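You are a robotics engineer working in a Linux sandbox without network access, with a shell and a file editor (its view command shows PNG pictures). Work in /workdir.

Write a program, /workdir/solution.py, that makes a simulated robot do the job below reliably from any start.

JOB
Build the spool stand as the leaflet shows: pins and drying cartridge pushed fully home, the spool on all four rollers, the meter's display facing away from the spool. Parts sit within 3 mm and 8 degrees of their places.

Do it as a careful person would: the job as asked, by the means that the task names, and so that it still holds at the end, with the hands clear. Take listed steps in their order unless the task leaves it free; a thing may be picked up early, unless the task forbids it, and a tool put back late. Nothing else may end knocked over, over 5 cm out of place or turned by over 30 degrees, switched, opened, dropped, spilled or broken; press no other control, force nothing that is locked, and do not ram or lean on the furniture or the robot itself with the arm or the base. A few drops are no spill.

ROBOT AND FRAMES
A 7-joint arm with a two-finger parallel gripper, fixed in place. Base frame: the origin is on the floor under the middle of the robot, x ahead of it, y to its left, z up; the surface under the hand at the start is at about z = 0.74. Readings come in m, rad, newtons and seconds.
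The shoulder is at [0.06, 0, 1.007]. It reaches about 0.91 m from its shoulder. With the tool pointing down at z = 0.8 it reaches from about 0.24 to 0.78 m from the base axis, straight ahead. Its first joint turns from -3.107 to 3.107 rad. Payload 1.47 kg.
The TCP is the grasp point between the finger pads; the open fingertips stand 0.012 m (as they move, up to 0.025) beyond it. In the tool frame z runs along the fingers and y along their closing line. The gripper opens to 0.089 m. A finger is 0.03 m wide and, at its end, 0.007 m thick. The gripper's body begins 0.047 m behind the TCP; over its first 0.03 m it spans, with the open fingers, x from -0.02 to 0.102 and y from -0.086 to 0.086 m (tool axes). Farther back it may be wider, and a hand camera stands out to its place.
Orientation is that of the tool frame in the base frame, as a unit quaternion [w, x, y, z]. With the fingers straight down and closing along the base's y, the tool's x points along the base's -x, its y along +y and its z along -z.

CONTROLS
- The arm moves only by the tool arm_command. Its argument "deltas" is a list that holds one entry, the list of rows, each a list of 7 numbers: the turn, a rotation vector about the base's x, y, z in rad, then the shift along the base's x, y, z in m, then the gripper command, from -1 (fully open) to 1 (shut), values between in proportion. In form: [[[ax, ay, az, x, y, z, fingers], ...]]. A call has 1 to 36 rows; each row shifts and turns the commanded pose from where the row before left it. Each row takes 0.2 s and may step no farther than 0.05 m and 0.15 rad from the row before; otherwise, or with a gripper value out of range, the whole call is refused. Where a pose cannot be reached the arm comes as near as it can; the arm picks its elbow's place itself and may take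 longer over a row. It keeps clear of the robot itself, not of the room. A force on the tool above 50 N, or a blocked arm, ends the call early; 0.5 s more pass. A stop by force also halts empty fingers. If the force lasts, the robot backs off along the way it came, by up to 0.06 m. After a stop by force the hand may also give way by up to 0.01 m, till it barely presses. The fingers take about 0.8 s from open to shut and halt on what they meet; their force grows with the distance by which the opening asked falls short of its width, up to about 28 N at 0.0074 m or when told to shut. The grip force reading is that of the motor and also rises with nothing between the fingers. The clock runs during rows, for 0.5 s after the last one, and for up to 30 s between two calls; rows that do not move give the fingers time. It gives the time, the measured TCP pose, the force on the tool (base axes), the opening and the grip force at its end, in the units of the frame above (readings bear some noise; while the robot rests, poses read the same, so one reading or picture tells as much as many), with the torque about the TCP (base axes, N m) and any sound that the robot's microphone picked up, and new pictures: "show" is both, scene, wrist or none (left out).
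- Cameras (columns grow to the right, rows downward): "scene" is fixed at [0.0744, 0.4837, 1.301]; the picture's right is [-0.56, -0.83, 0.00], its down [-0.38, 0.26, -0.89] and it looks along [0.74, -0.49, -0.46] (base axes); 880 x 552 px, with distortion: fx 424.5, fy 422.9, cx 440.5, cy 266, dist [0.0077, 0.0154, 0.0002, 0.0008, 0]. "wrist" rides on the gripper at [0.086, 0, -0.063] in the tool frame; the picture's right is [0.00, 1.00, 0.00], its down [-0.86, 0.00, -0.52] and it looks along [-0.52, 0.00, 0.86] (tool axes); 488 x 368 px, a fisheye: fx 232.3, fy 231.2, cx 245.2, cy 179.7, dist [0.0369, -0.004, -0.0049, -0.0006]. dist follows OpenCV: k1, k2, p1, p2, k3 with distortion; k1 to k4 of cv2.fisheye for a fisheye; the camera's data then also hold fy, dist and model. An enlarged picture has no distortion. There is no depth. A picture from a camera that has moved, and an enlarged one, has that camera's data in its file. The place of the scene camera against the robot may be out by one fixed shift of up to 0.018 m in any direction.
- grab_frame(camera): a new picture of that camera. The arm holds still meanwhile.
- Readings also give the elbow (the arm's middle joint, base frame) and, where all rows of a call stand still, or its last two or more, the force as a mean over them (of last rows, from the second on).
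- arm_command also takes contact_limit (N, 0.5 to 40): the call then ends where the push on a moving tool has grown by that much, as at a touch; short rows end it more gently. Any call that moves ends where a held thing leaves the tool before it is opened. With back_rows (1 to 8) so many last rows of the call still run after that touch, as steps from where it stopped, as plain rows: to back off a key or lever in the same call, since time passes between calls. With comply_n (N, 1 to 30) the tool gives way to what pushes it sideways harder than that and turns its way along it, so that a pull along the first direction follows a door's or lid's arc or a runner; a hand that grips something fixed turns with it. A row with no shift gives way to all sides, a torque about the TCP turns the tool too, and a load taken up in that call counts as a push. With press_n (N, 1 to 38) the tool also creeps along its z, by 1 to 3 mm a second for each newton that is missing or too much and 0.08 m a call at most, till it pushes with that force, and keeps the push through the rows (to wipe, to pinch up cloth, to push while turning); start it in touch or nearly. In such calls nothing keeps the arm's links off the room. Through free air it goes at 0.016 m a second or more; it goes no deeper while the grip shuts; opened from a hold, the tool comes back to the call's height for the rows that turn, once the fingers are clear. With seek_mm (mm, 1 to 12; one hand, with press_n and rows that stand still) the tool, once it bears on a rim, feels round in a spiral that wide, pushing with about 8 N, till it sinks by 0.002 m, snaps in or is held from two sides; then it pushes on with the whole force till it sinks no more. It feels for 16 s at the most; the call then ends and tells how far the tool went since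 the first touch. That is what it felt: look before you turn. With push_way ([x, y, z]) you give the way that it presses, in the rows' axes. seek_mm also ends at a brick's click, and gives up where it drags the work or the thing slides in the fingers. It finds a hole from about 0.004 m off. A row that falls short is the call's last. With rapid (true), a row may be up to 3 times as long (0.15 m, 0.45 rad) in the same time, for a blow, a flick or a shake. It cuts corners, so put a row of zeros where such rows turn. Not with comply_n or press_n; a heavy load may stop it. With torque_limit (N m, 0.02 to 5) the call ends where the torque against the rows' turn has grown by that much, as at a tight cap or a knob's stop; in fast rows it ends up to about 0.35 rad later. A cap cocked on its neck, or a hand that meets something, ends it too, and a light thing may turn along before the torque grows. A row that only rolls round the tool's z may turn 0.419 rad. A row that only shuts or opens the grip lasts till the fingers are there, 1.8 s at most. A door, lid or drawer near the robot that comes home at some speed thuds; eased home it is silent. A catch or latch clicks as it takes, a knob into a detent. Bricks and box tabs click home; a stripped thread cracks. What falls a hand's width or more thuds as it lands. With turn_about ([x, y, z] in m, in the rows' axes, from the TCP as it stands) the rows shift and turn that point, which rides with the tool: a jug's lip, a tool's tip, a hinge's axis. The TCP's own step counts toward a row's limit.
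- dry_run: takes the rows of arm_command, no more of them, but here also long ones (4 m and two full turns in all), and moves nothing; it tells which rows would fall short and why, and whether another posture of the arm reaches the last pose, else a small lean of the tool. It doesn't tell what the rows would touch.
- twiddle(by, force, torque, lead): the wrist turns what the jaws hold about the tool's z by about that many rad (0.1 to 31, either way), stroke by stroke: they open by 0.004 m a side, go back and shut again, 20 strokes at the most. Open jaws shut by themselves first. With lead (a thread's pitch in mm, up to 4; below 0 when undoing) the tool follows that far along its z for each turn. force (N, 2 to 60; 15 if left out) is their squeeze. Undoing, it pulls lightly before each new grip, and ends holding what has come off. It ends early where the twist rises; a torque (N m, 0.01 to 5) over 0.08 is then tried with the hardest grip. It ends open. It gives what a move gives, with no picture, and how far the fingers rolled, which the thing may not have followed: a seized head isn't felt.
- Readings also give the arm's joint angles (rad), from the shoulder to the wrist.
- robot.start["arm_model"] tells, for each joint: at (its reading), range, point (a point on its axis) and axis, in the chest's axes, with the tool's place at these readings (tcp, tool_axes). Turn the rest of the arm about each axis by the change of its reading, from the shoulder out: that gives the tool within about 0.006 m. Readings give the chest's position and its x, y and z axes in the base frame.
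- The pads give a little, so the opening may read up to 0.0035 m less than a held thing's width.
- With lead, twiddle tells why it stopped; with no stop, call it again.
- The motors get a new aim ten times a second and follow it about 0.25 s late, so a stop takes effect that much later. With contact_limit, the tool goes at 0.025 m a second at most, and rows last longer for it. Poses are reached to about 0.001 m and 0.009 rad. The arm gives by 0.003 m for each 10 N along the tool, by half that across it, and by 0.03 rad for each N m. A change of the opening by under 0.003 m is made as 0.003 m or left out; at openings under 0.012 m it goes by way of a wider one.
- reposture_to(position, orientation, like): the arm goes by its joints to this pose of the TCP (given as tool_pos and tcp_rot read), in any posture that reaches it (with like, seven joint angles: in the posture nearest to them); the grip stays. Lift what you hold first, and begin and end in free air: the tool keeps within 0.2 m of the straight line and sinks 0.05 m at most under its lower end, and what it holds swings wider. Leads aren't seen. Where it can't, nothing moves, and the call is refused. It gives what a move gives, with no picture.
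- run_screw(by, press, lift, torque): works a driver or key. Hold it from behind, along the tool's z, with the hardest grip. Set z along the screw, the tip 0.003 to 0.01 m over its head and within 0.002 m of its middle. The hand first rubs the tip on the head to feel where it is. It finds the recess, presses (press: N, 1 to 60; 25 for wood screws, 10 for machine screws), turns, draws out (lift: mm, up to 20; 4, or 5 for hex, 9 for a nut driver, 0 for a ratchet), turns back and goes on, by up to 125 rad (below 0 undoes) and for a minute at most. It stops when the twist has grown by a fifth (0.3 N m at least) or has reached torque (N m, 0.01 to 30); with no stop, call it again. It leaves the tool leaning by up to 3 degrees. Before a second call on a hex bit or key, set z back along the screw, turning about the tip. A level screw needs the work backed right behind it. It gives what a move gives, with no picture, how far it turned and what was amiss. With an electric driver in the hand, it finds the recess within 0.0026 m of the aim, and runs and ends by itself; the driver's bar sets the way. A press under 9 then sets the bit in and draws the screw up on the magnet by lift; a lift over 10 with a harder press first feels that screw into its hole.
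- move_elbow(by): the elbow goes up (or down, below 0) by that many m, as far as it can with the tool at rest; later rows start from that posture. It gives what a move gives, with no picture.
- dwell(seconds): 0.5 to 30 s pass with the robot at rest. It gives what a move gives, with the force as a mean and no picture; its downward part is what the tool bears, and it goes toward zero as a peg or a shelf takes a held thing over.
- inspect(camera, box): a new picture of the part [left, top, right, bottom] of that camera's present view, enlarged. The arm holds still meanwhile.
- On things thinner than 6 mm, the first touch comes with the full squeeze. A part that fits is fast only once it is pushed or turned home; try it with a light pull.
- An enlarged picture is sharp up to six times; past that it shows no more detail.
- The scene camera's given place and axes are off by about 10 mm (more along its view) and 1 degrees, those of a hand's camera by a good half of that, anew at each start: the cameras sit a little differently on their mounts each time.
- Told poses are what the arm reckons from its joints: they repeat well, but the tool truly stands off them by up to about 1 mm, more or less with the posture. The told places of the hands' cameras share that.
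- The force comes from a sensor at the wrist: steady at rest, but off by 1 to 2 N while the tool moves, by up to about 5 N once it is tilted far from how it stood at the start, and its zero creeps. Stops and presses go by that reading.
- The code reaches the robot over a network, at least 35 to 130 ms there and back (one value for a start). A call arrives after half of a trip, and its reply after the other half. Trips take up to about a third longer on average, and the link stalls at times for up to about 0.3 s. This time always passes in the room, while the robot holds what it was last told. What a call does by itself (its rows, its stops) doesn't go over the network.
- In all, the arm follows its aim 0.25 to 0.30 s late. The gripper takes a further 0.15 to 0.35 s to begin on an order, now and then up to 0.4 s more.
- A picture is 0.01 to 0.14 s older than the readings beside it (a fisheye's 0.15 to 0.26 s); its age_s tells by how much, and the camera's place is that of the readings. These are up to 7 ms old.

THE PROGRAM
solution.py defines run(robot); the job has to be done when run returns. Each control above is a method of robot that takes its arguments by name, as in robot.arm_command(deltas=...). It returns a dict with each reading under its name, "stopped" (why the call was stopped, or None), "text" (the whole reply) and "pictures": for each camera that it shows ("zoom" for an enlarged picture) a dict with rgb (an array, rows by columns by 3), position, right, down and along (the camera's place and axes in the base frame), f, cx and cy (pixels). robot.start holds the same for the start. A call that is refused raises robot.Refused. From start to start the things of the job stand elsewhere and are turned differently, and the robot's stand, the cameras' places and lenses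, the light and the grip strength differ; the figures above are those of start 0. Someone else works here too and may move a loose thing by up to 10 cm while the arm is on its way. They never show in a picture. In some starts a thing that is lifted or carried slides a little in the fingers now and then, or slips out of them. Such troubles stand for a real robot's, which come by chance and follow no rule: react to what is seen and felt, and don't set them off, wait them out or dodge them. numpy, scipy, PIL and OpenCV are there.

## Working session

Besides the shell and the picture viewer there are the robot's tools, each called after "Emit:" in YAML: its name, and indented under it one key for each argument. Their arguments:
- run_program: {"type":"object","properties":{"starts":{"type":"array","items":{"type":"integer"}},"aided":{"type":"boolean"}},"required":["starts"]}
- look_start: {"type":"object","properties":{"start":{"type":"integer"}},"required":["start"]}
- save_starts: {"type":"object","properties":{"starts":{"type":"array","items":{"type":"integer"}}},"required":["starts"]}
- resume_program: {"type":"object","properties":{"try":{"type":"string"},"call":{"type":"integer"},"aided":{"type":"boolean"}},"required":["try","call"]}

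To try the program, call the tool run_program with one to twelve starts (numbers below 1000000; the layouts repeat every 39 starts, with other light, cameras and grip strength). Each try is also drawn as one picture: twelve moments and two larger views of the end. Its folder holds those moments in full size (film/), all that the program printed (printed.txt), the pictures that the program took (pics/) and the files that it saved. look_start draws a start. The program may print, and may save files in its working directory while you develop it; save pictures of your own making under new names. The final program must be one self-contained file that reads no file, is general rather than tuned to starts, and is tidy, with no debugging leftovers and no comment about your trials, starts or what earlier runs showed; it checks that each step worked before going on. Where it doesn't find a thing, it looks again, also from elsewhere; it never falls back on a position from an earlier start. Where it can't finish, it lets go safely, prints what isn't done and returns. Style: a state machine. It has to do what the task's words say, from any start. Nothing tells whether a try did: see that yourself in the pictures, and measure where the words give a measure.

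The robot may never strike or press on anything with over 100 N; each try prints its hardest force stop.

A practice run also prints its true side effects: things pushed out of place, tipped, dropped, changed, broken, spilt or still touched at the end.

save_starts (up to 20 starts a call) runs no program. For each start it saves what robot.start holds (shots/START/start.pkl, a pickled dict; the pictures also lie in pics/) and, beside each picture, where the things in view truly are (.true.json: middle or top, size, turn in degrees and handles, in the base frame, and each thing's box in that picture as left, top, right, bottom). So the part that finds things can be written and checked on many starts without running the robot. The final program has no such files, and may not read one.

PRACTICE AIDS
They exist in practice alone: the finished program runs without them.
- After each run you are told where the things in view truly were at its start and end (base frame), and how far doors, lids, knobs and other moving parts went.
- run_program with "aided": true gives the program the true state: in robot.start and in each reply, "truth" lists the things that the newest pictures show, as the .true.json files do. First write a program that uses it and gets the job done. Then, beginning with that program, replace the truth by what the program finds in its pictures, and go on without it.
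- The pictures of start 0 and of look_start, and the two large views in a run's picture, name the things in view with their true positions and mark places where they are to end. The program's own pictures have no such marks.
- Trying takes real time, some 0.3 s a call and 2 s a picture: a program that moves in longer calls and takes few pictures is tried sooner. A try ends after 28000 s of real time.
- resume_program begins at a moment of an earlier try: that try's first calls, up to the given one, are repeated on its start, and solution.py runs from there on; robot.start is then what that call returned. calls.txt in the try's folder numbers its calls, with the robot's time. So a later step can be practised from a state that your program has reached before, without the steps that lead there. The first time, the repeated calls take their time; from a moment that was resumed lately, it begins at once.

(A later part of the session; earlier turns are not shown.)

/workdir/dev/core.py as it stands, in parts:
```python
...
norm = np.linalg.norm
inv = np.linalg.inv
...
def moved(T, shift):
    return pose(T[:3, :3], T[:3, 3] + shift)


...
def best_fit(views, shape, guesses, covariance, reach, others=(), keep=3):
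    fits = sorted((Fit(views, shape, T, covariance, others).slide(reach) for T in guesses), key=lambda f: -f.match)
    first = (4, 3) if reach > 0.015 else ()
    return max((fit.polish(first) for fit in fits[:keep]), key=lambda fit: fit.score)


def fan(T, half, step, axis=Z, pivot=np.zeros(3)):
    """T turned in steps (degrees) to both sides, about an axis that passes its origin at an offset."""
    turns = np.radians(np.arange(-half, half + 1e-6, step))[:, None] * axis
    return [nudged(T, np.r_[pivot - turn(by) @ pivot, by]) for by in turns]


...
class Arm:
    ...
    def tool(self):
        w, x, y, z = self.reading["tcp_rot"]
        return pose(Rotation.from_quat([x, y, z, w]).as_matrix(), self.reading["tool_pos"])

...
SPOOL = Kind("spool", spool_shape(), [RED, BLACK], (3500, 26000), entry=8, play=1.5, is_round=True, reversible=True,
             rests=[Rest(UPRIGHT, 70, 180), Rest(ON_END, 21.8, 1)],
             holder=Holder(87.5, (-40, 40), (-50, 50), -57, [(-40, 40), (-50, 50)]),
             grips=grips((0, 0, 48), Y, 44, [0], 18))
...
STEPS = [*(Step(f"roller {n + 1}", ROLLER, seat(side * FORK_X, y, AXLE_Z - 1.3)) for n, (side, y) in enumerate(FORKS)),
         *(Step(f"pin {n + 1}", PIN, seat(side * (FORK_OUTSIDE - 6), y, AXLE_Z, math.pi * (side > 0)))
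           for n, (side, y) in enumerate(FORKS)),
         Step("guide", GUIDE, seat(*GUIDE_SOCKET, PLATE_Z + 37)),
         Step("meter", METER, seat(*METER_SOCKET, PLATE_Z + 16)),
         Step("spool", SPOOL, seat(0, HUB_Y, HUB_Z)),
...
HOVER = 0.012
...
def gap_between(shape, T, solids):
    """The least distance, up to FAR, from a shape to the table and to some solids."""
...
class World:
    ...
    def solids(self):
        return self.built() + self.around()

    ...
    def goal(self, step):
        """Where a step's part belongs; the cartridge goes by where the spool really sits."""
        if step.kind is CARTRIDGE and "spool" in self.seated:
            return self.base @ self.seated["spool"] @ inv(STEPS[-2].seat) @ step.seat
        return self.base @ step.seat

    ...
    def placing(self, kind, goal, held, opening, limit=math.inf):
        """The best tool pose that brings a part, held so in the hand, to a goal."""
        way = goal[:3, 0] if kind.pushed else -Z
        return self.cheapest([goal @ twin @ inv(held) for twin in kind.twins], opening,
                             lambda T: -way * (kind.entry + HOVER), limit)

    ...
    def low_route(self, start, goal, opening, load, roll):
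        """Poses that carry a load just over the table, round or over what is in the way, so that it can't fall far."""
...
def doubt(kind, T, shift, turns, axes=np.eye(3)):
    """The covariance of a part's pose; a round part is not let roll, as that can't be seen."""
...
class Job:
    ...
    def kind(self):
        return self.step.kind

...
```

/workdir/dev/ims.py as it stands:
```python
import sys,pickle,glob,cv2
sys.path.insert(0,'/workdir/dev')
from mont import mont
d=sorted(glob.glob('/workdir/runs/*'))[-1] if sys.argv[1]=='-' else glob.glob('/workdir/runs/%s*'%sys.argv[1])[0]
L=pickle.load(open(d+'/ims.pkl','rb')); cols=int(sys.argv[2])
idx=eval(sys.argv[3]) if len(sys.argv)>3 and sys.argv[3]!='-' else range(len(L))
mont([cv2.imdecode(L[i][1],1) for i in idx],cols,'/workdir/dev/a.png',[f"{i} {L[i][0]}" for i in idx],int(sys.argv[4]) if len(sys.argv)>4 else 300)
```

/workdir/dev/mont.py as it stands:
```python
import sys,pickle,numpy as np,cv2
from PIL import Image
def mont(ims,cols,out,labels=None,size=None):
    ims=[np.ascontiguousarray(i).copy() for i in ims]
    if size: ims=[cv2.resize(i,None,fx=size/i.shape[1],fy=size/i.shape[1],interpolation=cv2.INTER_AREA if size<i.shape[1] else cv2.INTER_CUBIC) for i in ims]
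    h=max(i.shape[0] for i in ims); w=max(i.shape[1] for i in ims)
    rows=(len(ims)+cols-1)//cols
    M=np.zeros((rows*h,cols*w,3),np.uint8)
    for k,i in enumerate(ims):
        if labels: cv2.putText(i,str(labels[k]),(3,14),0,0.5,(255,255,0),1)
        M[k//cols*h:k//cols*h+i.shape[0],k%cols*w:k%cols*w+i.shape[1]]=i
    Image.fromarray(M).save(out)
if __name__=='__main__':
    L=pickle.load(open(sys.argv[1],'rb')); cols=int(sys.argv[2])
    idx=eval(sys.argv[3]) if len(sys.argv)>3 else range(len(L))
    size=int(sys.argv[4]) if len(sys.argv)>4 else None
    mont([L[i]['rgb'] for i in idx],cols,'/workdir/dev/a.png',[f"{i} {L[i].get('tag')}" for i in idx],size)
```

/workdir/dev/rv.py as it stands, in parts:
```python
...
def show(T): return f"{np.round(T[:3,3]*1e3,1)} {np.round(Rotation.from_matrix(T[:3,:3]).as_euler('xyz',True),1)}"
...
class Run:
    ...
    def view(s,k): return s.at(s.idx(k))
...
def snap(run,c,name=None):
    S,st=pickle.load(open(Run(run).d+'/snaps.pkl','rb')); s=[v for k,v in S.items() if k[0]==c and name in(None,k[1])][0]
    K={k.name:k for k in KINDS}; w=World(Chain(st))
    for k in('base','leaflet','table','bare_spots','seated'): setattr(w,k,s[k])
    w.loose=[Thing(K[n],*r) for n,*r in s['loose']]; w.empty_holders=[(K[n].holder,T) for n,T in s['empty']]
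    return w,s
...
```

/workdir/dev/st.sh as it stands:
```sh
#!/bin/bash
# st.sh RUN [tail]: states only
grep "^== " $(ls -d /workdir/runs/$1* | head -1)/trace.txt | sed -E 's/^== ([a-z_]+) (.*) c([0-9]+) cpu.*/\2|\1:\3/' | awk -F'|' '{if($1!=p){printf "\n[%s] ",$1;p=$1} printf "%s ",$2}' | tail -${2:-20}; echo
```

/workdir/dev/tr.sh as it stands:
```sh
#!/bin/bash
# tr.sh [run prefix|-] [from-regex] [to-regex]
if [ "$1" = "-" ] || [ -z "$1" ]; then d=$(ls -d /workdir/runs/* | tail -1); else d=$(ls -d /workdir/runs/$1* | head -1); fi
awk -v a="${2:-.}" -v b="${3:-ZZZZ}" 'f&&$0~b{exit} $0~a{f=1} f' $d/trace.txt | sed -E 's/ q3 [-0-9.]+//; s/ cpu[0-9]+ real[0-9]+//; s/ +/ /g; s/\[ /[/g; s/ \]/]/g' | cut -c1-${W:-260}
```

View /workdir/dev/a.png

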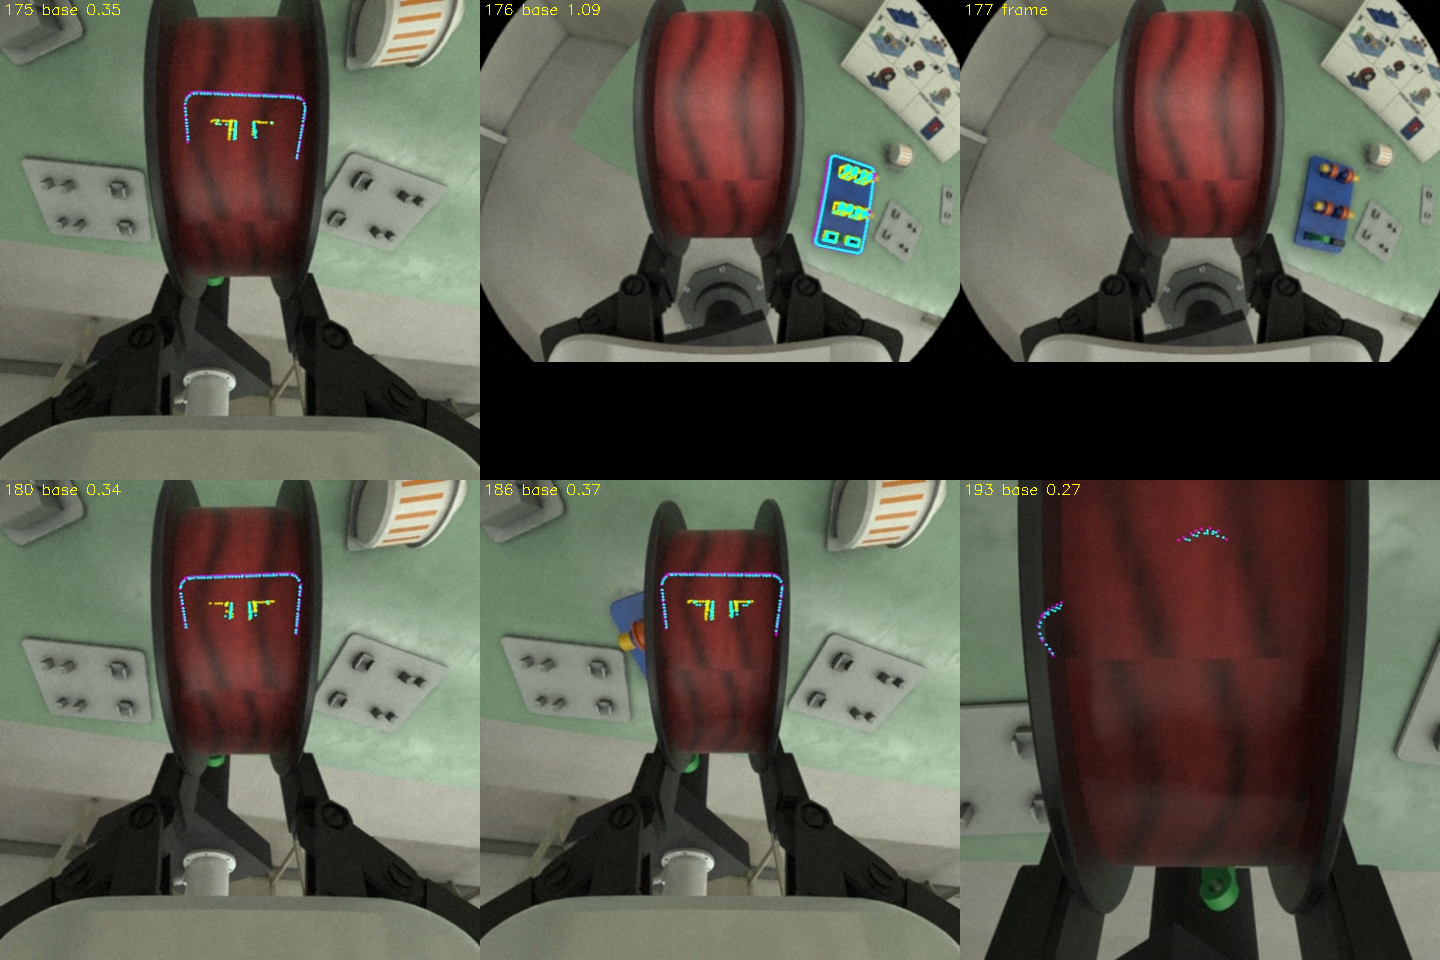

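```bash
cd /workdir; cat > dev/t30.py <<'E'
from rv import *
R=Run('030_start8'); 
for k,c in ((175,321),(180,329),(186,344)):
    v=R.view(k); w,s=snap('030_start8',c,'carry'); held=s['held']; T=v.tool@held; axes=v.tool[:3,:3]; kind=SPOOL
    loose=doubt(kind,T,[6,.5,6],[1.5,8,1.5],axes)
    f=best_fit([v],kind.shape,fan(T,48,6,axes[:,1],(v.tool-T)[:3,3]),loose,.02,[],keep=4)
    print(k,'tool',show(v.tool),'held',show(held),'->',show(inv(v.tool)@f.T),f.score)
print(show(snap('030_start8',321,'carry')[1]['aim']))
E
cd dev; python3 t30.py; cd ..; W=200 dev/tr.sh 030_start19 "== reach spool" "== choose cart" | head -40; grep -i -E "slid|slip" runs/030_start8/*.txt | head
```

```text
175 tool [421.8 408.9 928.5] [179.8   0.   56.7] held [ 0.   0.  53.7] [-170.    0.  -90.] -> [49.2 -0.2 53.4] [154.   -0.4 -90.6] 1.1556978548221304
180 tool [421.2 408.9 927.7] [180.   -0.2  56.8] held [ 0.   0.  53.7] [-170.    0.  -90.] -> [46.8 -0.2 57. ] [160.   -0.5 -90.6] 1.1467541019066443
186 tool [421.5 408.8 927.9] [180.   -0.1  57.2] held [ 0.   0.  53.7] [-170.    0.  -90.] -> [39.9 -0.1 64.4] [172.   -0.8 -90.4] 1.2167655811684273
[339.4 641.1 879.6] [179.8 -10.   78.2]
== reach spool c344
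 c345 t660 1 [464.6 395.3 909.3] e [0.9 0.5 -0.1] 3 F [-0.2, 0.1, 0.4] w56.1/0 q7 0.3 
 c346 t662 10 [380.2 608.6 952.5] e [0.4 0.6 -0.7] 2 F [-0.4, 0.1, 0.3] w56.1/0 q7 -0.0 
 c347 t664 2 [380.4 608.2 928.2] e [0.6 0.2 0.] 4 F [-0.4, 0.2, 0.6] w56.1/0 q7 -0.0 
 #165 refit spool [387.3 624. 827.2] [0. 0.2 150.5] d [-1.1 0.2 1.1 -3.2 -5.8 -3.6] m1.46 s0.92 c0.71 seen1.00 = 1.27
== grasp spool c348
 c349 t668 5 [383.1 616.4 880.1] e [0.6 0.4 0.] 3 F [-0.4, 0.0, 0.9] w56.1/0 q7 -0.0 
 c350 t670 1 [383.2 616.3 880.1] e [0.7 0.3 0.] 6 F [-0.2, 0.5, 0.7] w43.9/16 q7 -0.0 
== carry spool c350 held [0. -0. 53.7] [-170. 0. -90.]
 c351 t675 22 [523.7 427.6 928.2] e [0.1 0.6 -0.3] 3 F [0.0, 0.2, -2.9] w43.9/16 q7 0.5 
 #166 sight_base base [500.1 422.6 740.] [0. -0. -80.6] d [1.1 -0.2 0. -0. -0. 0.5] m0.67 s0.85 c0.95 seen0.22 = 1.32
== align spool c352 held [0. -0. 53.7] [-170. 0. -90.]
 #167 sight_held spool [523.1 427.6 874.8] [9.8 0.4 99.9] d [-0.8 0. 0.3 -7.4 -1.3 5.2] m0.91 s0.78 c0.64 seen0.99 = 1.10
 #168 sight_held spool [522.9 427.7 874.8] [13.8 0.4 99.8] d [2.7 0.7 0.2 -6.7 -1.1 4.3] m0.85 s0.78 c0.65 seen0.99 = 1.11
 #169 sight_held spool [523. 427.7 874.8] [15.8 0.4 99.9] d [4.6 1. -0. -6.8 -1.1 4.5] m0.96 s0.78 c0.65 seen0.99 = 1.11
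 c354 t678 2 [526. 426.3 921.] e [0.4 0. -0.1] 2 F [-0.1, 0.2, -2.7] w43.9/17 q7 0.4 
 #170 sight_held spool [525.4 426.8 867.5] [9.7 0.1 99.5] d [-0. 0. -0.1 -0.4 -0.1 0.8] m1.08 s0.76 c0.68 seen0.99 = 1.11
 #171 sight_held spool [525.3 426.8 867.6] [13.7 0.1 99.5] d [3.6 0.6 -0.2 -0.7 -0.1 -0.4] m1.02 s0.83 c0.68 seen0.99 = 1.16
 #172 sight_held spool [525.3 426.8 867.5] [15.7 0. 99.5] d [5.4 0.9 -0.4 -0.5 -0.1 -0.3] m0.74 s0.83 c0.68 seen0.99 = 1.17
 #173 sight_base base [500.2 422.6 740.] [0. -0. -80.6] d [0.1 0. 0. 0. -0. 0.5] m0.66 s0.79 c0.99 seen0.20 = 1.28
== lower_in spool c355 held [-0.8 -0.2 53.5] [-170. -0.5 -90.3]
 c356 t681 3 [526.2 426.4 917.4] e [0.5 0.2 -0.8] 2 F [-0.1, -0.3, -2.9] w43.9/16 q7 0.4 
 c357 t684 10 [525.6 426.6 908.] e [-0.1 0.4 -0.] 2 F [-0.6, 0.3, -1.5] w43.9/17 q7 0.4 STOP
 #174 sight_base base [500.2 422.6 740.] [0. -0. -80.7] d [0. 0.1 0. 0. -0. -1.6] m0.63 s0.81 c0.95 seen0.20 = 1.28
 #175 sight_held spool [524.8 427.1 854.5] [9.8 0.1 99.4] d [-0.1 0. -0.1 -0.1 -0. 0.3] m1.05 s0.79 c0.66 seen0.99 = 1.12
 #176 sight_held spool [524.8 427.1 854.4] [11.8 0.1 99.4] d [1.7 0.3 -0.1 -0. -0. -0.4] m1.14 s0.81 c0.66 seen0.99 = 1.14
 #177 sight_held spool [524.7 427.1 854.5] [15.8 0.1 99.4] d [5.3 0.9 -0.4 -0.5 -0.1 -1.1] m0.74 s0.81 c0.67 seen0.99 = 1.15
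== release spool c358 held [-0.9 -0.2 53.5] [-170. -0.5 -90.4]
 c359 t687 1 [525.6 426.8 908.1] e [-0.1 0.6 0.1] 2 F [-0.1, 0.2, 0.4] w56.1/0 q7 0.4 
 c360 t689 6 [525.4 426.7 957.7] e [-0.3 0.9 -0.3] 2 F [-0.2, 0.0, 0.4] w56.1/0 q7 0.5 
== check spool c360
 #178 sight_base base [500. 422.8 740.1] [0. -0. -80.7] d [-0.2 0.1 0.1 -0. -0. -0.7] m0.85 s0.81 c0.96 seen0.26 = 1.29
 #179 sight_fitted spool [524.5 427.8 854.1] [0. -0.3 -80.5] d [-0.2 0.9 -0.6 -5.9 -1. 3.5] m1.13 s0.86 c0.62 seen1.00 = 1.17
== choose spool c361
== reach cartridge c361
 c362 t691 1 [525.3 426.6 957.6] e [-0.4 0.8 -0.4] 2 F [-0.1, 0.0, 0.6] w36.0/0 q7 0.5 
 c363 t694 12 [648.7 255.3 982.9] e [0.1 0.3 -0.1] 4 F [-0.4, 0.5, 0.5] w36.0/0 q7 1.1 
 c365 t703 5 [648.5 254.5 833.4] e [-0.1 -0.5 -0.3] 3 F [-0.2, 0.3, 0.6] w36.0/0 q7 1.0 
 #180 refit cartridge [616.3 293.4 775.6] [-0. 0. 129.7] d [-0.4 -0. -0.3 0.1 0.1 0.6] m0.94 s0.91 c0.57 seen0.86 = 1.19
== grasp cartridge c366
runs/030_start8/printed.txt:The spool slipped out of the fingers.
runs/030_start8/trace.txt:== slide_in pin 1 c159 cpu59 real350 held [-24.   -0.3  15.1] [180.    0.1 179.6]
runs/030_start8/trace.txt:== slide_in pin 2 c190 cpu63 real403 held [-23.9  -0.2  15.3] [180.    0.  179.3]
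runs/030_start8/trace.txt:== slide_in pin 3 c221 cpu66 real454 held [-24.   -0.3  15.3] [-180.    -0.   179.6]
runs/030_start8/trace.txt:== slide_in pin 4 c252 cpu69 real507 held [-24.1  -0.3  15.3] [-180.    -0.4  179.7]
```

```bash
cd /workdir; ls runs/030_start8 runs/030_start8/film | head -40; sed -n 318,324p runs/030_start8/calls.txt | cut -c1-1500; cat > dev/t31.py <<'E'
from rv import *
w,s=snap('030_start8',321,'carry'); held=s['held']; step=STEPS[-2]
home=w.placing(SPOOL,w.goal(step),held,0.056)[0]; goal=moved(home,Z*(SPOOL.entry+HOVER))
path=w.low_route(s['aim'],goal,0.044,(SPOOL.shape,held),s['joints'][6])
for T in path: print(show(T@held), [round(gap_between(SPOOL.shape,T@held,[x])*1e3,1) for x in w.solids() if gap_between(SPOOL.shape,T@held,[x])<0.0199])
print([show(T) for _,T in w.empty_holders])
E
cd dev; python3 t31.py
```

```text
runs/030_start8:
calls.txt
film
film.png
ims.pkl
pics
printed.txt
snaps.pkl
solution.py
trace.txt
views.pkl

runs/030_start8/film:
00_0s.png
01_25s.png
02_78s.png
03_106s.png
04_163s.png
05_204s.png
06_291s.png
07_358s.png
08_503s.png
09_629s.png
10_831s.png
11_878s.png
318 560.9 s arm_command
319 561.1 s inspect
320 564.2 s arm_command
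321 566.2 s arm_command
322 571.5 s arm_command
323 571.5 s inspect
324 575.4 s arm_command
[341.5 650.2 834.7] [  0.    0.2 168.2] [np.float64(-5.0)]
[341.5 650.2 842.7] [  0.    0.2 168.2] [np.float64(3.0)]
[341.5 650.2 850.7] [  0.    0.2 168.2] [np.float64(11.0)]
[341.5 650.2 850.7] [  0.    0.2 168.2] [np.float64(11.0)]
[345.7 632.5 850.7] [  0.7   0.2 166.7] [np.float64(11.0)]
[347.8 614.5 850.8] [  1.4   0.1 165.2] [np.float64(11.0)]
[348.5 596.4 850.8] [  2.1   0.1 163.8] [np.float64(11.0)]
[348.  578.5 849.7] [  2.7   0.1 162.4] [np.float64(11.0)]
[346.8 561.1 845.3] [  3.4   0.1 161. ] [np.float64(10.5)]
[345.7 547.9 835.4] [  3.8   0.1 160. ] [np.float64(9.9)]
[344.5 534.2 825. ] [  4.3   0.1 159. ] [np.float64(15.0), np.float64(15.0), np.float64(15.0), np.float64(15.0), np.float64(15.0), np.float64(15.0), np.float64(15.0), np.float64(15.0), np.float64(15.0), np.float64(15.0), np.float64(15.0), np.float64(15.0), np.float64(15.0), np.float64(15.0), np.float64(15.0), np.float64(15.0), np.float64(15.0), np.float64(15.0), np.float64(15.0), np.float64(15.0), np.float64(15.0), np.float64(15.0), np.float64(10.1), np.float64(15.0)]
[343.5 517.8 821. ] [  4.9   0.1 157.7] [np.float64(11.0), np.float64(11.0), np.float64(11.0), np.float64(11.0), np.float64(11.0), np.float64(11.0), np.float64(11.0), np.float64(11.0), np.float64(11.0), np.float64(11.0), np.float64(11.0), np.float64(11.0), np.float64(11.0), np.float64(11.0), np.float64(11.0), np.float64(11.0), np.float64(11.0), np.float64(11.0), np.float64(11.0), np.float64(11.0), np.float64(11.0), np.float64(11.0), np.float64(11.0), np.float64(11.0)]
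[343.6 499.7 821. ] [  5.6   0.1 156.3] [np.float64(11.0), np.float64(11.0), np.float64(11.0), np.float64(11.0), np.float64(11.0), np.float64(11.0), np.float64(11.0), np.float64(11.0), np.float64(11.0), np.float64(11.0), np.float64(11.0), np.float64(11.0), np.float64(11.0), np.float64(9.6), np.float64(11.0), np.float64(11.0), np.float64(11.0), np.float64(10.0), np.float64(11.0), np.float64(11.0), np.float64(11.0), np.float64(11.0), np.float64(11.0), np.float64(11.0)]
[345.6 482.7 823.2] [  6.2   0.1 154.9] [np.float64(13.3), np.float64(13.3), np.float64(13.3), np.float64(13.3), np.float64(13.3), np.float64(13.3), np.float64(13.3), np.float64(13.3), np.float64(13.3), np.float64(13.3), np.float64(13.3), np.float64(13.3), np.float64(13.3), np.float64(10.9), np.float64(13.3), np.float64(13.3), np.float64(13.3), np.float64(10.5), np.float64(13.3), np.float64(13.3), np.float64(13.3), np.float64(13.3), np.float64(13.3), np.float64(13.3)]
[350.  467.7 829.8] [  6.9   0.1 153.5] [np.float64(9.9), np.float64(19.9), np.float64(19.9), np.float64(19.9), np.float64(19.9), np.float64(17.4), np.float64(19.9), np.float64(19.9), np.float64(19.9), np.float64(19.9), np.float64(19.9), np.float64(19.9), np.float64(19.9), np.float64(15.6), np.float64(19.9), np.float64(19.9), np.float64(19.9), np.float64(15.5), np.float64(19.9), np.float64(19.9), np.float64(19.9), np.float64(19.9), np.float64(19.9), np.float64(19.9)]
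[354.4 458.8 844.3] [  7.2   0.1 152.7] [np.float64(10.4), np.float64(18.5)]
[360.1 450.3 858.6] [  7.6   0.1 151.9] [np.float64(15.3), np.float64(9.3), np.float64(9.2)]
[369.9 439.7 865.8] [  8.2   0.  150.8] [np.float64(13.0), np.float64(9.4), np.float64(13.7), np.float64(13.3), np.float64(14.1)]
[382.4 429.9 869. ] [  8.7   0.  149.6] [np.float64(14.9), np.float64(10.4), np.float64(12.3), np.float64(15.4), np.float64(18.2)]
[396.3 421.4 866.5] [  9.2   0.  148.6] [np.float64(13.0), np.float64(8.1), np.float64(19.9), np.float64(10.3), np.float64(13.0), np.float64(17.8), np.float64(16.1)]
[408.8 415.  867.2] [  9.6   0.  147.7] [np.float64(13.7), np.float64(9.0), np.float64(9.0), np.float64(10.6), np.float64(10.1), np.float64(14.2), np.float64(18.8), np.float64(16.2), np.float64(19.9)]
[421.7 408.9 874.4] [ 10.    0.  146.8] [np.float64(16.4), np.float64(16.1), np.float64(16.0), np.float64(15.9)]
[421.7 408.9 874.4] [ 10.    0.  146.8] [np.float64(16.4), np.float64(16.1), np.float64(16.0), np.float64(15.9)]
['[284.5 467.2 763.4] [  0.    0.  140.1]', '[488.4 281.4 763.4] [  0.    0.  128.4]', '[532.6 315.7 763.2] [  0.    0.  128.4]', '[248.  424.5 763.4] [  0.    0.  140.1]', '[232.  512.1 763.4] [  0.    0.  -39.9]', '[530.1 227.  763.5] [  0.    0.  128.2]', '[195.7 469.3 763.4] [  0.    0.  -39.8]', '[574.7 261.5 763.4] [  0.    0.  128.4]', '[770.9 276.6 781.4] [  0.    0.  148.5]', '[341.5 650.2 826.8] [  0.    0.  168.2]']
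```

```bash
cd /workdir; cat > dev/t32.py <<'E'
import glob,re,numpy as np
for d in sorted(glob.glob('/workdir/runs/02[4-9]*')+glob.glob('/workdir/runs/03*')):
    try: L=open(d+'/trace.txt').read().split('\n')
    except: continue
    last=None; out=[]
    for l in L:
        m=re.match(r'== (\w+) (.*) c(\d+) cpu.* held \[(.*?)\] \[(.*?)\]',l)
        if m:
            p=np.array(m[4].split(),float); r=np.array(m[5].split(),float)
            if last is not None:
                dp=p-last[0]; dr=(r-last[1]+180)%360-180
                if np.linalg.norm(dp)>2.5: out.append(f"{m[2]}@{m[3]}({last[2]}) {np.round(dp)} {np.round(dr)}")
            last=(p,r,m[1])
        elif l.startswith('=='): last=None
        if 'left the tool' in l: out.append('LEFT@'+l.split()[0])
    if out: print(d[-12:],' | '.join(out)[:600])
E
python3 dev/t32.py
```

```text
s/024_start0 LEFT@c224
/024_start14 LEFT@c101
s/025_start0 LEFT@c64
s/027_start0 meter@273(carry) [-0. -0.  5.] [-0. -1. -0.] | spool@317(carry) [-3. -0.  1.] [ 0. -0. -0.] | cartridge@348(align) [ 2.  0. -2.] [ 0.  2. -0.]
/027_start22 spool@333(carry) [ 9. -0.  1.] [ 0. -1. -0.]
/028_start22 meter@265(carry) [-1.  0.  3.] [ 0. -1.  0.]
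/028_start36 pin 3@187(carry) [-2. -0.  2.] [ 0. -3. -0.]
/029_start33 roller 2@116(align) [-0. -0. -4.] [ 0. -0. -0.]
/030_start13 roller 1@174(lower_in) [-4. -0.  6.] [-0. 33. -0.] | LEFT@c184 | LEFT@c408 | roller 2@497(align) [ 0. -1. -4.] [-0. 63. -0.] | LEFT@c509
/030_start19 meter@334(align) [-2. -1.  2.] [ 0.  2. -1.]
/030_start28 LEFT@c328
/030_start33 LEFT@c355
s/030_start8 roller 3@106(lower_in) [-0. -0. -4.] [  0. -22.  -1.] | roller 4@136(lower_in) [-0.  0. -2.] [ 0. 14.  0.] | meter@305(align) [-1. -0.  3.] [-0. -0. -0.]
```

```bash
cd /workdir; dev/st.sh 030_start28 3; W=250 dev/tr.sh 030_start28 "== reach meter" | head -75
```

```text
[pin 4] reach:254 grasp:258 carry:260 align:262 slide_in:265 release:274 check:276 press_home:277 check:284 choose:285 
[guide] reach:285 grasp:288 carry:290 align:293 lower_in:296 release:299 check:301 choose:302 
[meter] reach:302 grasp:306 carry:308 align:310 lower_in:313 release:316 check:318 choose:321 reach:321 grasp:325 carry:327 lost:332 survey:334 choose:345 draw_base:345 choose:345 survey:345 choose:362 draw_base:362 choose:362 survey:362 choose:377 draw_base:377 choose:377 survey:377 choose:391 draw_base:391 choose:391 survey:391 choose:405 draw_base:405 choose:405 survey:405 choose:422 draw_base:422 choose:422 survey:422 choose:436 draw_base:436 choose:436 survey:436 choose:453 draw_base:453 choose:453 survey:453 choose:470 draw_base:470 choose:470 survey:470 give_up:470 park:470 report:471 
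== reach meter c302
 c303 t562 1 [377. 611.7 871.3] e [-0.1 -0.3 -0.4] 4 F [0.2, -0.2, 0.0] w24.5/0 q7 0.6 
 c304 t565 13 [356.9 243.7 871.3] e [-0.7 0.4 -0.4] 6 F [0.0, 0.0, -0.2] w24.5/0 q7 0.0 
 c305 t568 3 [357. 243.7 828.9] e [-0.6 0.4 -0.1] 6 F [0.0, -0.1, -0.1] w24.5/0 q7 0.0 
 #152 refit meter [357.2 243.3 755.7] [0. 0. 38.4] d [-0.3 -0. -0.1 -0.2 0.2 -68.8] m0.84 s0.94 c0.92 seen1.00 = 1.40
== grasp meter c306
 c307 t571 5 [356.8 243.5 778.5] e [-0.4 0.2 -0.4] 6 F [0.1, -0.1, 0.1] w24.5/0 q7 -0.0 
 c308 t572 1 [356.8 243.4 778.6] e [-0.4 0.1 -0.3] 6 F [0.2, -0.2, 0.1] w14.0/17 q7 -0.0 
== carry meter c308 held [0. -0. 23.2] [180. 0. 0.]
 c309 t579 30 [341.3 587. 809.5] e [-0.1 -0.4 -1.2] 3 F [0.1, 0.0, -0.1] w14.0/18 q7 -2.5 
 #153 sight_base base [407.9 539.4 739.8] [-0. -0. -145.8] d [0.1 -0. -0.2 -0.1 0.3 -34.2] m0.88 s0.94 c0.99 seen0.34 = 1.43
== align meter c310 held [0. -0. 23.2] [180. 0. 0.]
 #154 sight_held meter [341.6 587.1 786.3] [-0.2 0.4 -145.8] d [0.3 0.1 0.1 5.4 -4.4 0.4] m1.06 s0.93 c0.97 seen0.60 = 1.42
 c312 t580 2 [340.8 587.6 803.6] e [-0.4 0.3 0.1] 2 F [0.1, 0.1, -0.1] w14.0/18 q7 -2.5 
 #155 sight_held meter [341.2 587.7 780.3] [-0.1 0.1 -145.8] d [0.2 0.1 -0.1 2.6 -2.4 -0.7] m1.09 s0.97 c0.97 seen0.60 = 1.45
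 #156 sight_base base [407.7 539.5 740.] [0. -0. -145.8] d [-0.1 0.1 0. -0.1 0.1 34.7] m0.67 s0.92 c0.99 seen0.21 = 1.42
== lower_in meter c313 held [-0.6 -0.1 23.3] [179.8 -0.6 0.]
 c314 t582 3 [340.8 587.9 800.4] e [-0.1 0.5 -0.4] 2 F [0.1, 0.0, 0.0] w14.0/18 q7 -2.5 
 c315 t585 10 [341.2 587.7 790.6] e [0.3 0.3 -0.1] 4 F [0.4, 0.2, 0.3] w14.0/18 q7 -2.5 STOP
 #157 sight_base base [407.8 539.4 740.] [-0. -0. -145.7] d [0. -0.1 0. 0.2 0.2 1.] m0.53 s0.93 c1.00 seen0.15 = 1.43
 #158 sight_held meter [341.6 587.7 767.3] [0.1 -0.1 -145.8] d [0.1 0. -0. 0.1 -0.6 -0.8] m1.30 s0.97 c0.89 seen0.54 = 1.42
== release meter c316 held [-0.6 -0.1 23.3] [179.9 -0.6 0.1]
 c317 t586 1 [341.2 587.7 790.6] e [0.3 0.3 -0.1] 4 F [0.1, 0.1, 0.0] w25.9/0 q7 -2.5 
 c318 t588 5 [341.4 588.4 840.5] e [0.2 0.6 -0.2] 4 F [-0.1, 0.0, -0.1] w25.9/0 q7 -2.5 
== check meter c318
 #159 sight_base base [408. 539.9 740.2] [-0. 0. -145.7] d [0.2 0.5 0.2 0.5 0.1 -34.9] m0.49 s0.94 c1.00 seen0.16 = 1.44
 #160 sight_fitted meter [341.2 587.8 767.6] [0.1 0.2 -145.9] d [-0.3 0.1 -0.1 -0.4 -3.6 -2.9] m1.50 s0.92 c0.83 seen0.95 = 1.33
 c320 t592 15 [318.5 617.8 909.1] e [1. 0.3 -0.3] 6 F [0.2, 0.1, 0.0] w25.9/0 q7 -1.0 
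 display True 1.0 0.53207151993589 0.67036766 [341.2 587.8 767.6] [-0.1 -0.2 34.1]
== choose meter c321
== reach meter c321
 c322 t593 1 [318.3 617.8 909.1] e [0.8 0.3 -0.3] 6 F [0.1, 0.0, 0.0] w25.9/0 q7 -1.0 
 c323 t597 14 [341.6 588.3 909.] e [0.6 0.5 -0.4] 4 F [0.1, -0.1, 0.0] w25.9/0 q7 -2.5 
 c324 t600 3 [341.5 588.1 841.2] e [0.5 0.3 0.3] 4 F [0.0, -0.2, 0.0] w25.9/0 q7 -2.5 
 #162 refit meter [340.8 587.7 767.9] [0.2 0. 34.2] d [-0.4 -0.1 0.3 2.7 5.9 1.4] m1.47 s0.94 c0.82 seen0.95 = 1.35
== grasp meter c325
 c326 t603 6 [341. 588.2 790.9] e [0.1 0.6 -0.3] 4 F [0.2, 0.2, 0.0] w25.9/0 q7 -2.4 
 c327 t605 1 [341.2 588.1 791.1] e [0.3 0.5 -0.1] 2 F [0.3, -0.3, 0.1] w14.0/18 q7 -2.4 
== carry meter c327 held [0. 0. 23.2] [180. 0. 180.]
 c328 t609 30 [342.3 580.4 809.8] e [-0.5 0.3 -0.2] 3 F [-0.1, 0.0, -0.2] w11.2/0 q7 -0.6 STOP stopped in row 21: the held thing left the tool; the commanded pose is now the measured one
 slip pic 163 None
 slip pic 164 None
 slip pic 165 None
 slip pic 166 None
== lost meter c332 held [0. 0. 23.2] [180. 0. 180.]
 c333 t611 1 [342.6 580.4 810.1] e [-0.2 0.3 0.1] 5 F [0.2, 0.0, -0.1] w26.2/0 q7 -0.6 
 c334 t612 2 [342.9 580.7 839.7] e [0.1 0.6 -0.3] 5 F [0.2, 0.0, -0.2] w26.2/0 q7 -0.6 
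== survey meter c334
 c335 t616 17 [76.7 522.1 1093.2] e [-0.7 0.1 -0.7] 8 F [0.4, -0.3, -0.3] w26.2/0 q7 0.1 
 c337 t619 10 [317.9 422. 1094.2] e [-0.3 1. 0.3] 7 F [0.2, -0.3, 0.0] w26.2/0 q7 0.2 
 c339 t622 10 [481. 217.3 1093.8] e [0. 0.4 -0.1] 10 F [0.3, 0.0, 0.2] w26.2/0 q7 0.2 
 #167 find_base base [406. 541.3 740.5] [0. 0. -145.5] d [17.6 -5.9 0.5 -0.1 -0.1 -26.7] m0.98 s0.72 c0.70 seen1.00 = 1.08
 leaflet [470. 690. 740.] [0. 0. -38.]
 c341 t628 13 [334.3 543. 1093.7] e [-0.9 1. -0.2] 5 F [0.0, 0.0, -0.1] w26.2/0 q7 0.1 
 c342 t637 6 [356.1 576.9 899.3] e [-0.1 0.9 -0.1] 5 F [0.2, 0.1, 0.0] w26.2/0 q7 0.2 
 #171 identify meter [334.8 536.3 751.5] [87.9 -3.3 39.9] d [1.6 2.6 4.5 6.9 -67.6 41.3] m1.24 s0.84 c0.86 seen0.85 = 1.27
 settled False stored False others [(1.25, 17), (1.14, 18), (0.96, 7), (0.84, 19)]
 c344 t649 11 [311.2 574.7 899.2] e [-1.1 0.7 -0.2] 7 F [0.0, 0.0, 0.0] w26.2/0 q7 -0.9 
 #172 identify meter [337.6 541. 758.4] [90. 0. 39.3] d [-0.3 0.1 0.4 0.2 0.3 56.7] m1.06 s0.88 c0.79 seen1.00 = 1.27
 settled True stored False others [(0.83, 17), (0.83, 18), (0.68, 11), (0.65, 14)]
 display True -1.0 0.8399519912071719 0.11417667 [337.6 541. 758.4] [-90. -0. -140.7]
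== choose meter c345
== draw_base meter c345
== choose meter c345
== survey meter c345
 c346 t670 17 [-27.9 526.6 1093.1] e [0. -0.3 -0.8] 6 F [0.3, 0.0, -0.4] w26.2/0 q7 -0.2 
 c348 t672 2 [-27.5 527.2 1093.7] e [0.4 0.3 -0.1] 3 F [0.3, -0.1, -0.3] w26.2/0 q7 0.0 
 c350 t674 9 [212.5 482.5 1094.3] e [0.3 -0.6 0.5] 3 F [0.1, -0.2, -0.2] w26.2/0 q7 0.0 
 c352 t677 9 [407.2 335.1 1093.5] e [0.4 -0.9 -0.3] 5 F [0.2, -0.3, 0.2] w26.2/0 q7 0.1 
 c354 t679 9 [514.7 116.4 1094.2] e [0.2 -0.6 0.4] 4 F [0.1, 0.1, 0.3] w26.2/0 q7 0.1 
 #174 find_base base [406.2 541.5 740.4] [0. -0. -145.5] d [21.1 -6. 0.4 -0.1 0.1 -26.4] m0.97 s0.72 c0.64 seen1.00 = 1.04
 leaflet [460. 700. 740.] [0. 0. -40.]
 c356 t686 16 [330.5 543.4 1094.2] e [-0.2 0. 0.4] 7 F [0.1, 0.0, 0.0] w26.2/0 q7 0.2 
 c357 t695 6 [351. 577.5 899.1] e [-0.5 -0.1 -0.2] 5 F [-0.1, 0.2, -0.3] w26.2/0 q7 0.2 
 #179 identify meter [334.1 535.6 750.1] [87.3 -5.2 40.6] d [0.6 1.6 3. 24.9 -99.8 -36.7] m0.91 s0.84 c0.84 seen0.83 = 1.26
```

```bash
cd /workdir; grep -n -B4 "display" runs/030_start28/trace.txt | cut -c1-170 | head -24; python3 - <<'E'
import pickle
L=pickle.load(open('/workdir/runs/030_start28/ims.pkl','rb')); print([i for i,e in enumerate(L) if e[0]=='disp'])
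E
grep -i meter shots/28/*.true.json shots/28/pics/*.true.json 2>/dev/null | head -3; python3 - <<'E'
import json,glob
for f in glob.glob('/workdir/shots/28/**/*.true.json',recursive=True):
    J=json.load(open(f)); J=J if isinstance(J,list) else J.get('things',J)
    for t in J:
        if 'meter' in str(t.get('name')) or 'base' in str(t.get('name')): print(t)
E
```

```text
67-     settled True stored False others [(1.26, 16), (1.24, 16), (1.08, 16), (1.08, 16)]
68-  c54 t127 11 [388.5 224.1 899.1] e [-0.2 -0.3 -0.2] 7 F [0.0, 0.2, 0.1] w88.9/0 q3 -0.1 q7 1.2 
69-   #25 identify meter [357.5 243.3 755.8] [ 0.   0.  38.3] d [ -0.1  -0.2  -0.    0.    0.2 110.4] m0.92 s0.83 c0.87 seen1.00 = 1.26
70-     settled True stored False others [(1.26, 16), (1.07, 16), (0.95, 17), (0.95, 17)]
71:   display True -1.0 0.505382820459857 0.1104924 [357.5 243.3 755.8] [ 0.   0.  38.3]
--
467-== check meter c318 cpu89 real651
468-   #159 sight_base base [408.  539.9 740.2] [  -0.     0.  -145.7] d [  0.2   0.5   0.2   0.5   0.1 -34.9] m0.49 s0.94 c1.00 seen0.16 = 1.44
469-   #160 sight_fitted meter [341.2 587.8 767.6] [   0.1    0.2 -145.9] d [-0.3  0.1 -0.1 -0.4 -3.6 -2.9] m1.50 s0.92 c0.83 seen0.95 = 1.33
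470-  c320 t592 15 [318.5 617.8 909.1] e [ 1.   0.3 -0.3] 6 F [0.2, 0.1, 0.0] w25.9/0 q3 0.1 q7 -1.0 
471:   display True 1.0 0.53207151993589 0.67036766 [341.2 587.8 767.6] [-0.1 -0.2 34.1]
--
499-     settled False stored False others [(1.25, 17), (1.14, 18), (0.96, 7), (0.84, 19)]
500-  c344 t649 11 [311.2 574.7 899.2] e [-1.1  0.7 -0.2] 7 F [0.0, 0.0, 0.0] w26.2/0 q3 0.4 q7 -0.9 
501-   #172 identify meter [337.6 541.  758.4] [90.   0.  39.3] d [-0.3  0.1  0.4  0.2  0.3 56.7] m1.06 s0.88 c0.79 seen1.00 = 1.27
502-     settled True stored False others [(0.83, 17), (0.83, 18), (0.68, 11), (0.65, 14)]
503:   display True -1.0 0.8399519912071719 0.11417667 [337.6 541.  758.4] [ -90.    -0.  -140.7]
--
519-  c359 t707 11 [308.  575.  899.5] e [ 0.4 -0.3  0.2] 7 F [0.1, -0.1, -0.2] w26.2/0 q3 0.6 q7 -0.8 
520-  c361 t709 2 [307.3 575.4 899. ] e [-0.3  0.1 -0.3] 7 F [0.0, 0.0, -0.1] w26.2/0 q3 0.5 q7 -0.9 
521-   #180 identify meter [337.5 541.5 758.6] [90.  -0.  39.3] d [ -0.1   0.1   0.4   0.3   0.1 -11.6] m1.37 s0.87 c0.77 seen1.00 = 1.25
522-     settled True stored False others [(0.79, 18), (0.77, 16), (0.69, 9), (0.64, 14)]
523:   display True -1.0 0.8438382591269372 0.105886474 [337.5 541.5 758.6] [ -90.     0.  -140.7]
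--
[26, 161, 173, 181, 190, 197, 205, 214, 221, 229, 238]
shots/28/pics/000_scene.true.json:{"time_s": 0.0, "things": [{"name": "roller stand base", "centre": [0.408, 0.57, 0.766], "size": [0.12, 0.2, 0.052], "yaw": -145.0, "tilt": 0, "foot_top_z": [0.74, 0.792], "box": [111, 411, 202, 456]}, {"name": "orange roller", "centre": [0.141, 0.498, 0.764], "size": [0.03, 0.03, 0.012], "yaw": 25.0, "tilt": 90, "foot_top_z": [0.749, 0.779], "box": [-36, 487, -4, 509]}, {"name": "yellow axle pin", "centre": [0.112, 0.56, 0.764], "size": [0.016, 0.016, 0.038], "yaw": 115.0, "tilt": 90, "foot_top_z": [0.756, 0.772], "box": [-44, 480, -24, 494]}, {"name": "orange roller", "centre": [0.191, 0.521, 0.764], "size": [0.03, 0.03, 0.012], "yaw": 25.0, "tilt": 90, "foot_top_z": [0.749, 0.779], "box": [15, 468, 41, 487]}, {"name": "yellow axle pin", "centre": [0.162, 0.584, 0.764], "size": [0.016, 0.016, 0.038], "yaw": 115.0, "tilt": 90, "foot_top_z": [0.756, 0.772], "box": [5, 462, 22, 474]}, {"name": "orange roller", "centre": [0.302, 0.411, 0.764], "size": [0.03, 0.03, 0.012], "yaw": 18.0, "tilt": 90, "foot_top_z": [0.749, 0.779], "box": [86, 470, 109, 488]}, {"name": "yellow axle pin", "centre": [0.324, 0.346, 0.764], "size": [0.016, 0.016, 0.038], "yaw": 109.0, "tilt": 90, "foot_top_z": [0.756, 0.772], "box": [102, 485, 117, 499]}, {"name": "orange roller", "centre": [0.355, 0.429, 0.764], "size": [0.03, 0.03, 0.012], "yaw": 18.0, "tilt": 90, "foot_top_z": [0.749, 0.779], "box": [122, 455, 142, 472]}, {"name": "yellow axle pin", "centre": [0.377, 0.364, 0.764], "size": [0.016, 0.016, 0.038], "yaw": 109.0, "tilt": 90, "foot_top_z": [0.756, 0.772], "box": [138, 469, 152, 481]}, {"name": "small red spool", "centre": [0.239, 0.714, 0.828], "size": [0.14, 0.14, 0.044], "yaw": -68.0, "tilt":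 90, "foot_top_z": [0.758, 0.898], "box": [31, 377, 117, 438]}, {"name": "white drying cartridge", "centre": [0.506, 0.425, 0.776], "size": [0.058, 0.058, 0.059], "yaw": 113.0, "tilt": 90, "foot_top_z": [0.747, 0.805], "box": [196, 420, 226, 447]}, {"name": "green filament guide", "centre": [0.48, 0.25, 0.782], "size": [0.022, 0.012, 0.074], "yaw": -64.0, "tilt": 0, "foot_top_z": [0.745, 0.818], "box": [199, 455, 213, 488]}, {"name": "damp meter", "centre": [0.358, 0.243, 0.756], "size": [0.032, 0.014, 0.032], "yaw": 38.0, "tilt": 0, "foot_top_z": [0.74, 0.772], "box": [114, 503, 139, 532]}, {"name": "roller holder", "centre": [0.341, 0.382, 0.751], "size": [0.14, 0.11, 0.022], "yaw": -71.0, "tilt": 0, "foot_top_z": [0.74, 0.762], "box": [73, 460, 167, 521]}, {"name": "roller holder", "centre": [0.149, 0.546, 0.751], "size": [0.14, 0.11, 0.022], "yaw": -65.0, "tilt": 0, "foot_top_z": [0.74, 0.762], "box": [-59, 464, 54, 526]}, {"name": "guide holder", "centre": [0.453, 0.236, 0.746], "size": [0.06, 0.11, 0.013], "yaw": -64.0, "tilt": 0, "foot_top_z": [0.74, 0.753], "box": [152, 478, 226, 526]}]}
shots/28/pics/000_wrist.true.json:{"time_s": 0.0, "things": [{"name": "roller stand base", "centre": [0.408, 0.57, 0.766], "size": [0.12, 0.2, 0.052], "yaw": -145.0, "tilt": 0, "foot_top_z": [0.74, 0.792], "box": [295, 193, 391, 265]}, {"name": "orange roller", "centre": [0.141, 0.498, 0.764], "size": [0.03, 0.03, 0.012], "yaw": 25.0, "tilt": 90, "foot_top_z": [0.749, 0.779], "box": [334, 101, 352, 123]}, {"name": "yellow axle pin", "centre": [0.112, 0.56, 0.764], "size": [0.016, 0.016, 0.038], "yaw": 115.0, "tilt": 90, "foot_top_z": [0.756, 0.772], "box": [368, 87, 394, 106]}, {"name": "orange roller", "centre": [0.191, 0.521, 0.764], "size": [0.03, 0.03, 0.012], "yaw": 25.0, "tilt":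 90, "foot_top_z": [0.749, 0.779], "box": [344, 133, 358, 153]}, {"name": "yellow axle pin", "centre": [0.162, 0.584, 0.764], "size": [0.016, 0.016, 0.038], "yaw": 115.0, "tilt": 90, "foot_top_z": [0.756, 0.772], "box": [375, 119, 398, 136]}, {"name": "orange roller", "centre": [0.302, 0.411, 0.764], "size": [0.03, 0.03, 0.012], "yaw": 18.0, "tilt": 90, "foot_top_z": [0.749, 0.779], "box": [275, 191, 286, 208]}, {"name": "yellow axle pin", "centre": [0.324, 0.346, 0.764], "size": [0.016, 0.016, 0.038], "yaw": 109.0, "tilt": 90, "foot_top_z": [0.756, 0.772], "box": [233, 205, 254, 216]}, {"name": "orange roller", "centre": [0.355, 0.429, 0.764], "size": [0.03, 0.03, 0.012], "yaw": 18.0, "tilt": 90, "foot_top_z": [0.749, 0.779], "box": [282, 213, 293, 229]}, {"name": "yellow axle pin", "centre": [0.377, 0.364, 0.764], "size": [0.016, 0.016, 0.038], "yaw": 109.0, "tilt": 90, "foot_top_z": [0.756, 0.772], "box": [243, 227, 263, 236]}, {"name": "small red spool", "centre": [0.239, 0.714, 0.828], "size": [0.14, 0.14, 0.044], "yaw": -68.0, "tilt": 90, "foot_top_z": [0.758, 0.898], "box": [417, 143, 479, 231]}, {"name": "white drying cartridge", "centre": [0.506, 0.425, 0.776], "size": [0.058, 0.058, 0.059], "yaw": 113.0, "tilt": 90, "foot_top_z": [0.747, 0.805], "box": [265, 259, 295, 286]}, {"name": "green filament guide", "centre": [0.48, 0.25, 0.782], "size": [0.022, 0.012, 0.074], "yaw": -64.0, "tilt": 0, "foot_top_z": [0.745, 0.818], "box": [194, 255, 209, 284]}, {"name": "damp meter", "centre": [0.358, 0.243, 0.756], "size": [0.032, 0.014, 0.032], "yaw": 38.0, "tilt": 0, "foot_top_z": [0.74, 0.772], "box": [183, 210, 200, 231]}, {"name": "roller holder", "centre": [0.341, 0.382, 0.751], "size": [0.14, 0.11, 0.022], "yaw": -71.0, "tilt": 0, "foot_top_z": [0.74, 0.762], "box":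 [220, 177, 303, 236]}, {"name": "roller holder", "centre": [0.149, 0.546, 0.751], "size": [0.14, 0.11, 0.022], "yaw": -65.0, "tilt": 0, "foot_top_z": [0.74, 0.762], "box": [314, 64, 403, 158]}, {"name": "guide holder", "centre": [0.453, 0.236, 0.746], "size": [0.06, 0.11, 0.013], "yaw": -64.0, "tilt": 0, "foot_top_z": [0.74, 0.753], "box": [173, 228, 219, 264]}]}
{'name': 'roller stand base', 'centre': [0.408, 0.57, 0.766], 'size': [0.12, 0.2, 0.052], 'yaw': -145.0, 'tilt': 0, 'foot_top_z': [0.74, 0.792], 'box': [295, 193, 391, 265]}
{'name': 'damp meter', 'centre': [0.358, 0.243, 0.756], 'size': [0.032, 0.014, 0.032], 'yaw': 38.0, 'tilt': 0, 'foot_top_z': [0.74, 0.772], 'box': [183, 210, 200, 231]}
{'name': 'roller stand base', 'centre': [0.408, 0.57, 0.766], 'size': [0.12, 0.2, 0.052], 'yaw': -145.0, 'tilt': 0, 'foot_top_z': [0.74, 0.792], 'box': [111, 411, 202, 456]}
{'name': 'damp meter', 'centre': [0.358, 0.243, 0.756], 'size': [0.032, 0.014, 0.032], 'yaw': 38.0, 'tilt': 0, 'foot_top_z': [0.74, 0.772], 'box': [114, 503, 139, 532]}
```

```bash
cd /workdir; python3 dev/ims.py 030_start28 3 "[26,161,173]" 480 && echo ok; grep -h "display" runs/02[6-9]*/trace.txt runs/03*/trace.txt | awk '{printf "%s/%.2f/%.2f  ", $3,$4,$5}'
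```

```text
ok
1.0/0.23/0.00  1.0/0.25/0.00  -1.0/0.17/0.00  1.0/0.20/0.00  -1.0/0.16/0.00  1.0/0.24/1.00  1.0/0.52/1.00  -1.0/0.51/0.19  1.0/0.49/1.00  -1.0/0.47/0.16  -1.0/0.58/0.24  -1.0/0.50/0.22  1.0/0.23/1.00  1.0/0.23/1.00  -1.0/0.58/0.15  1.0/0.51/1.00  1.0/0.86/0.82  1.0/0.87/0.79  1.0/0.86/0.77  -1.0/0.52/0.33  1.0/0.49/1.00  -1.0/0.49/0.18  -1.0/0.59/0.22  -1.0/0.51/0.24  -1.0/0.59/0.14  -1.0/0.48/0.25  1.0/0.50/0.64  -1.0/0.51/0.11  1.0/0.53/0.67  -1.0/0.84/0.11  -1.0/0.84/0.11  -1.0/0.84/0.12  -1.0/0.84/0.12  -1.0/0.84/0.14  -1.0/0.84/0.14  -1.0/0.84/0.12  -1.0/0.84/0.11  -1.0/0.84/0.11  1.0/0.49/1.00  1.0/0.52/1.00  -1.0/0.51/0.33  -1.0/0.52/0.17  1.0/0.50/0.61  
```

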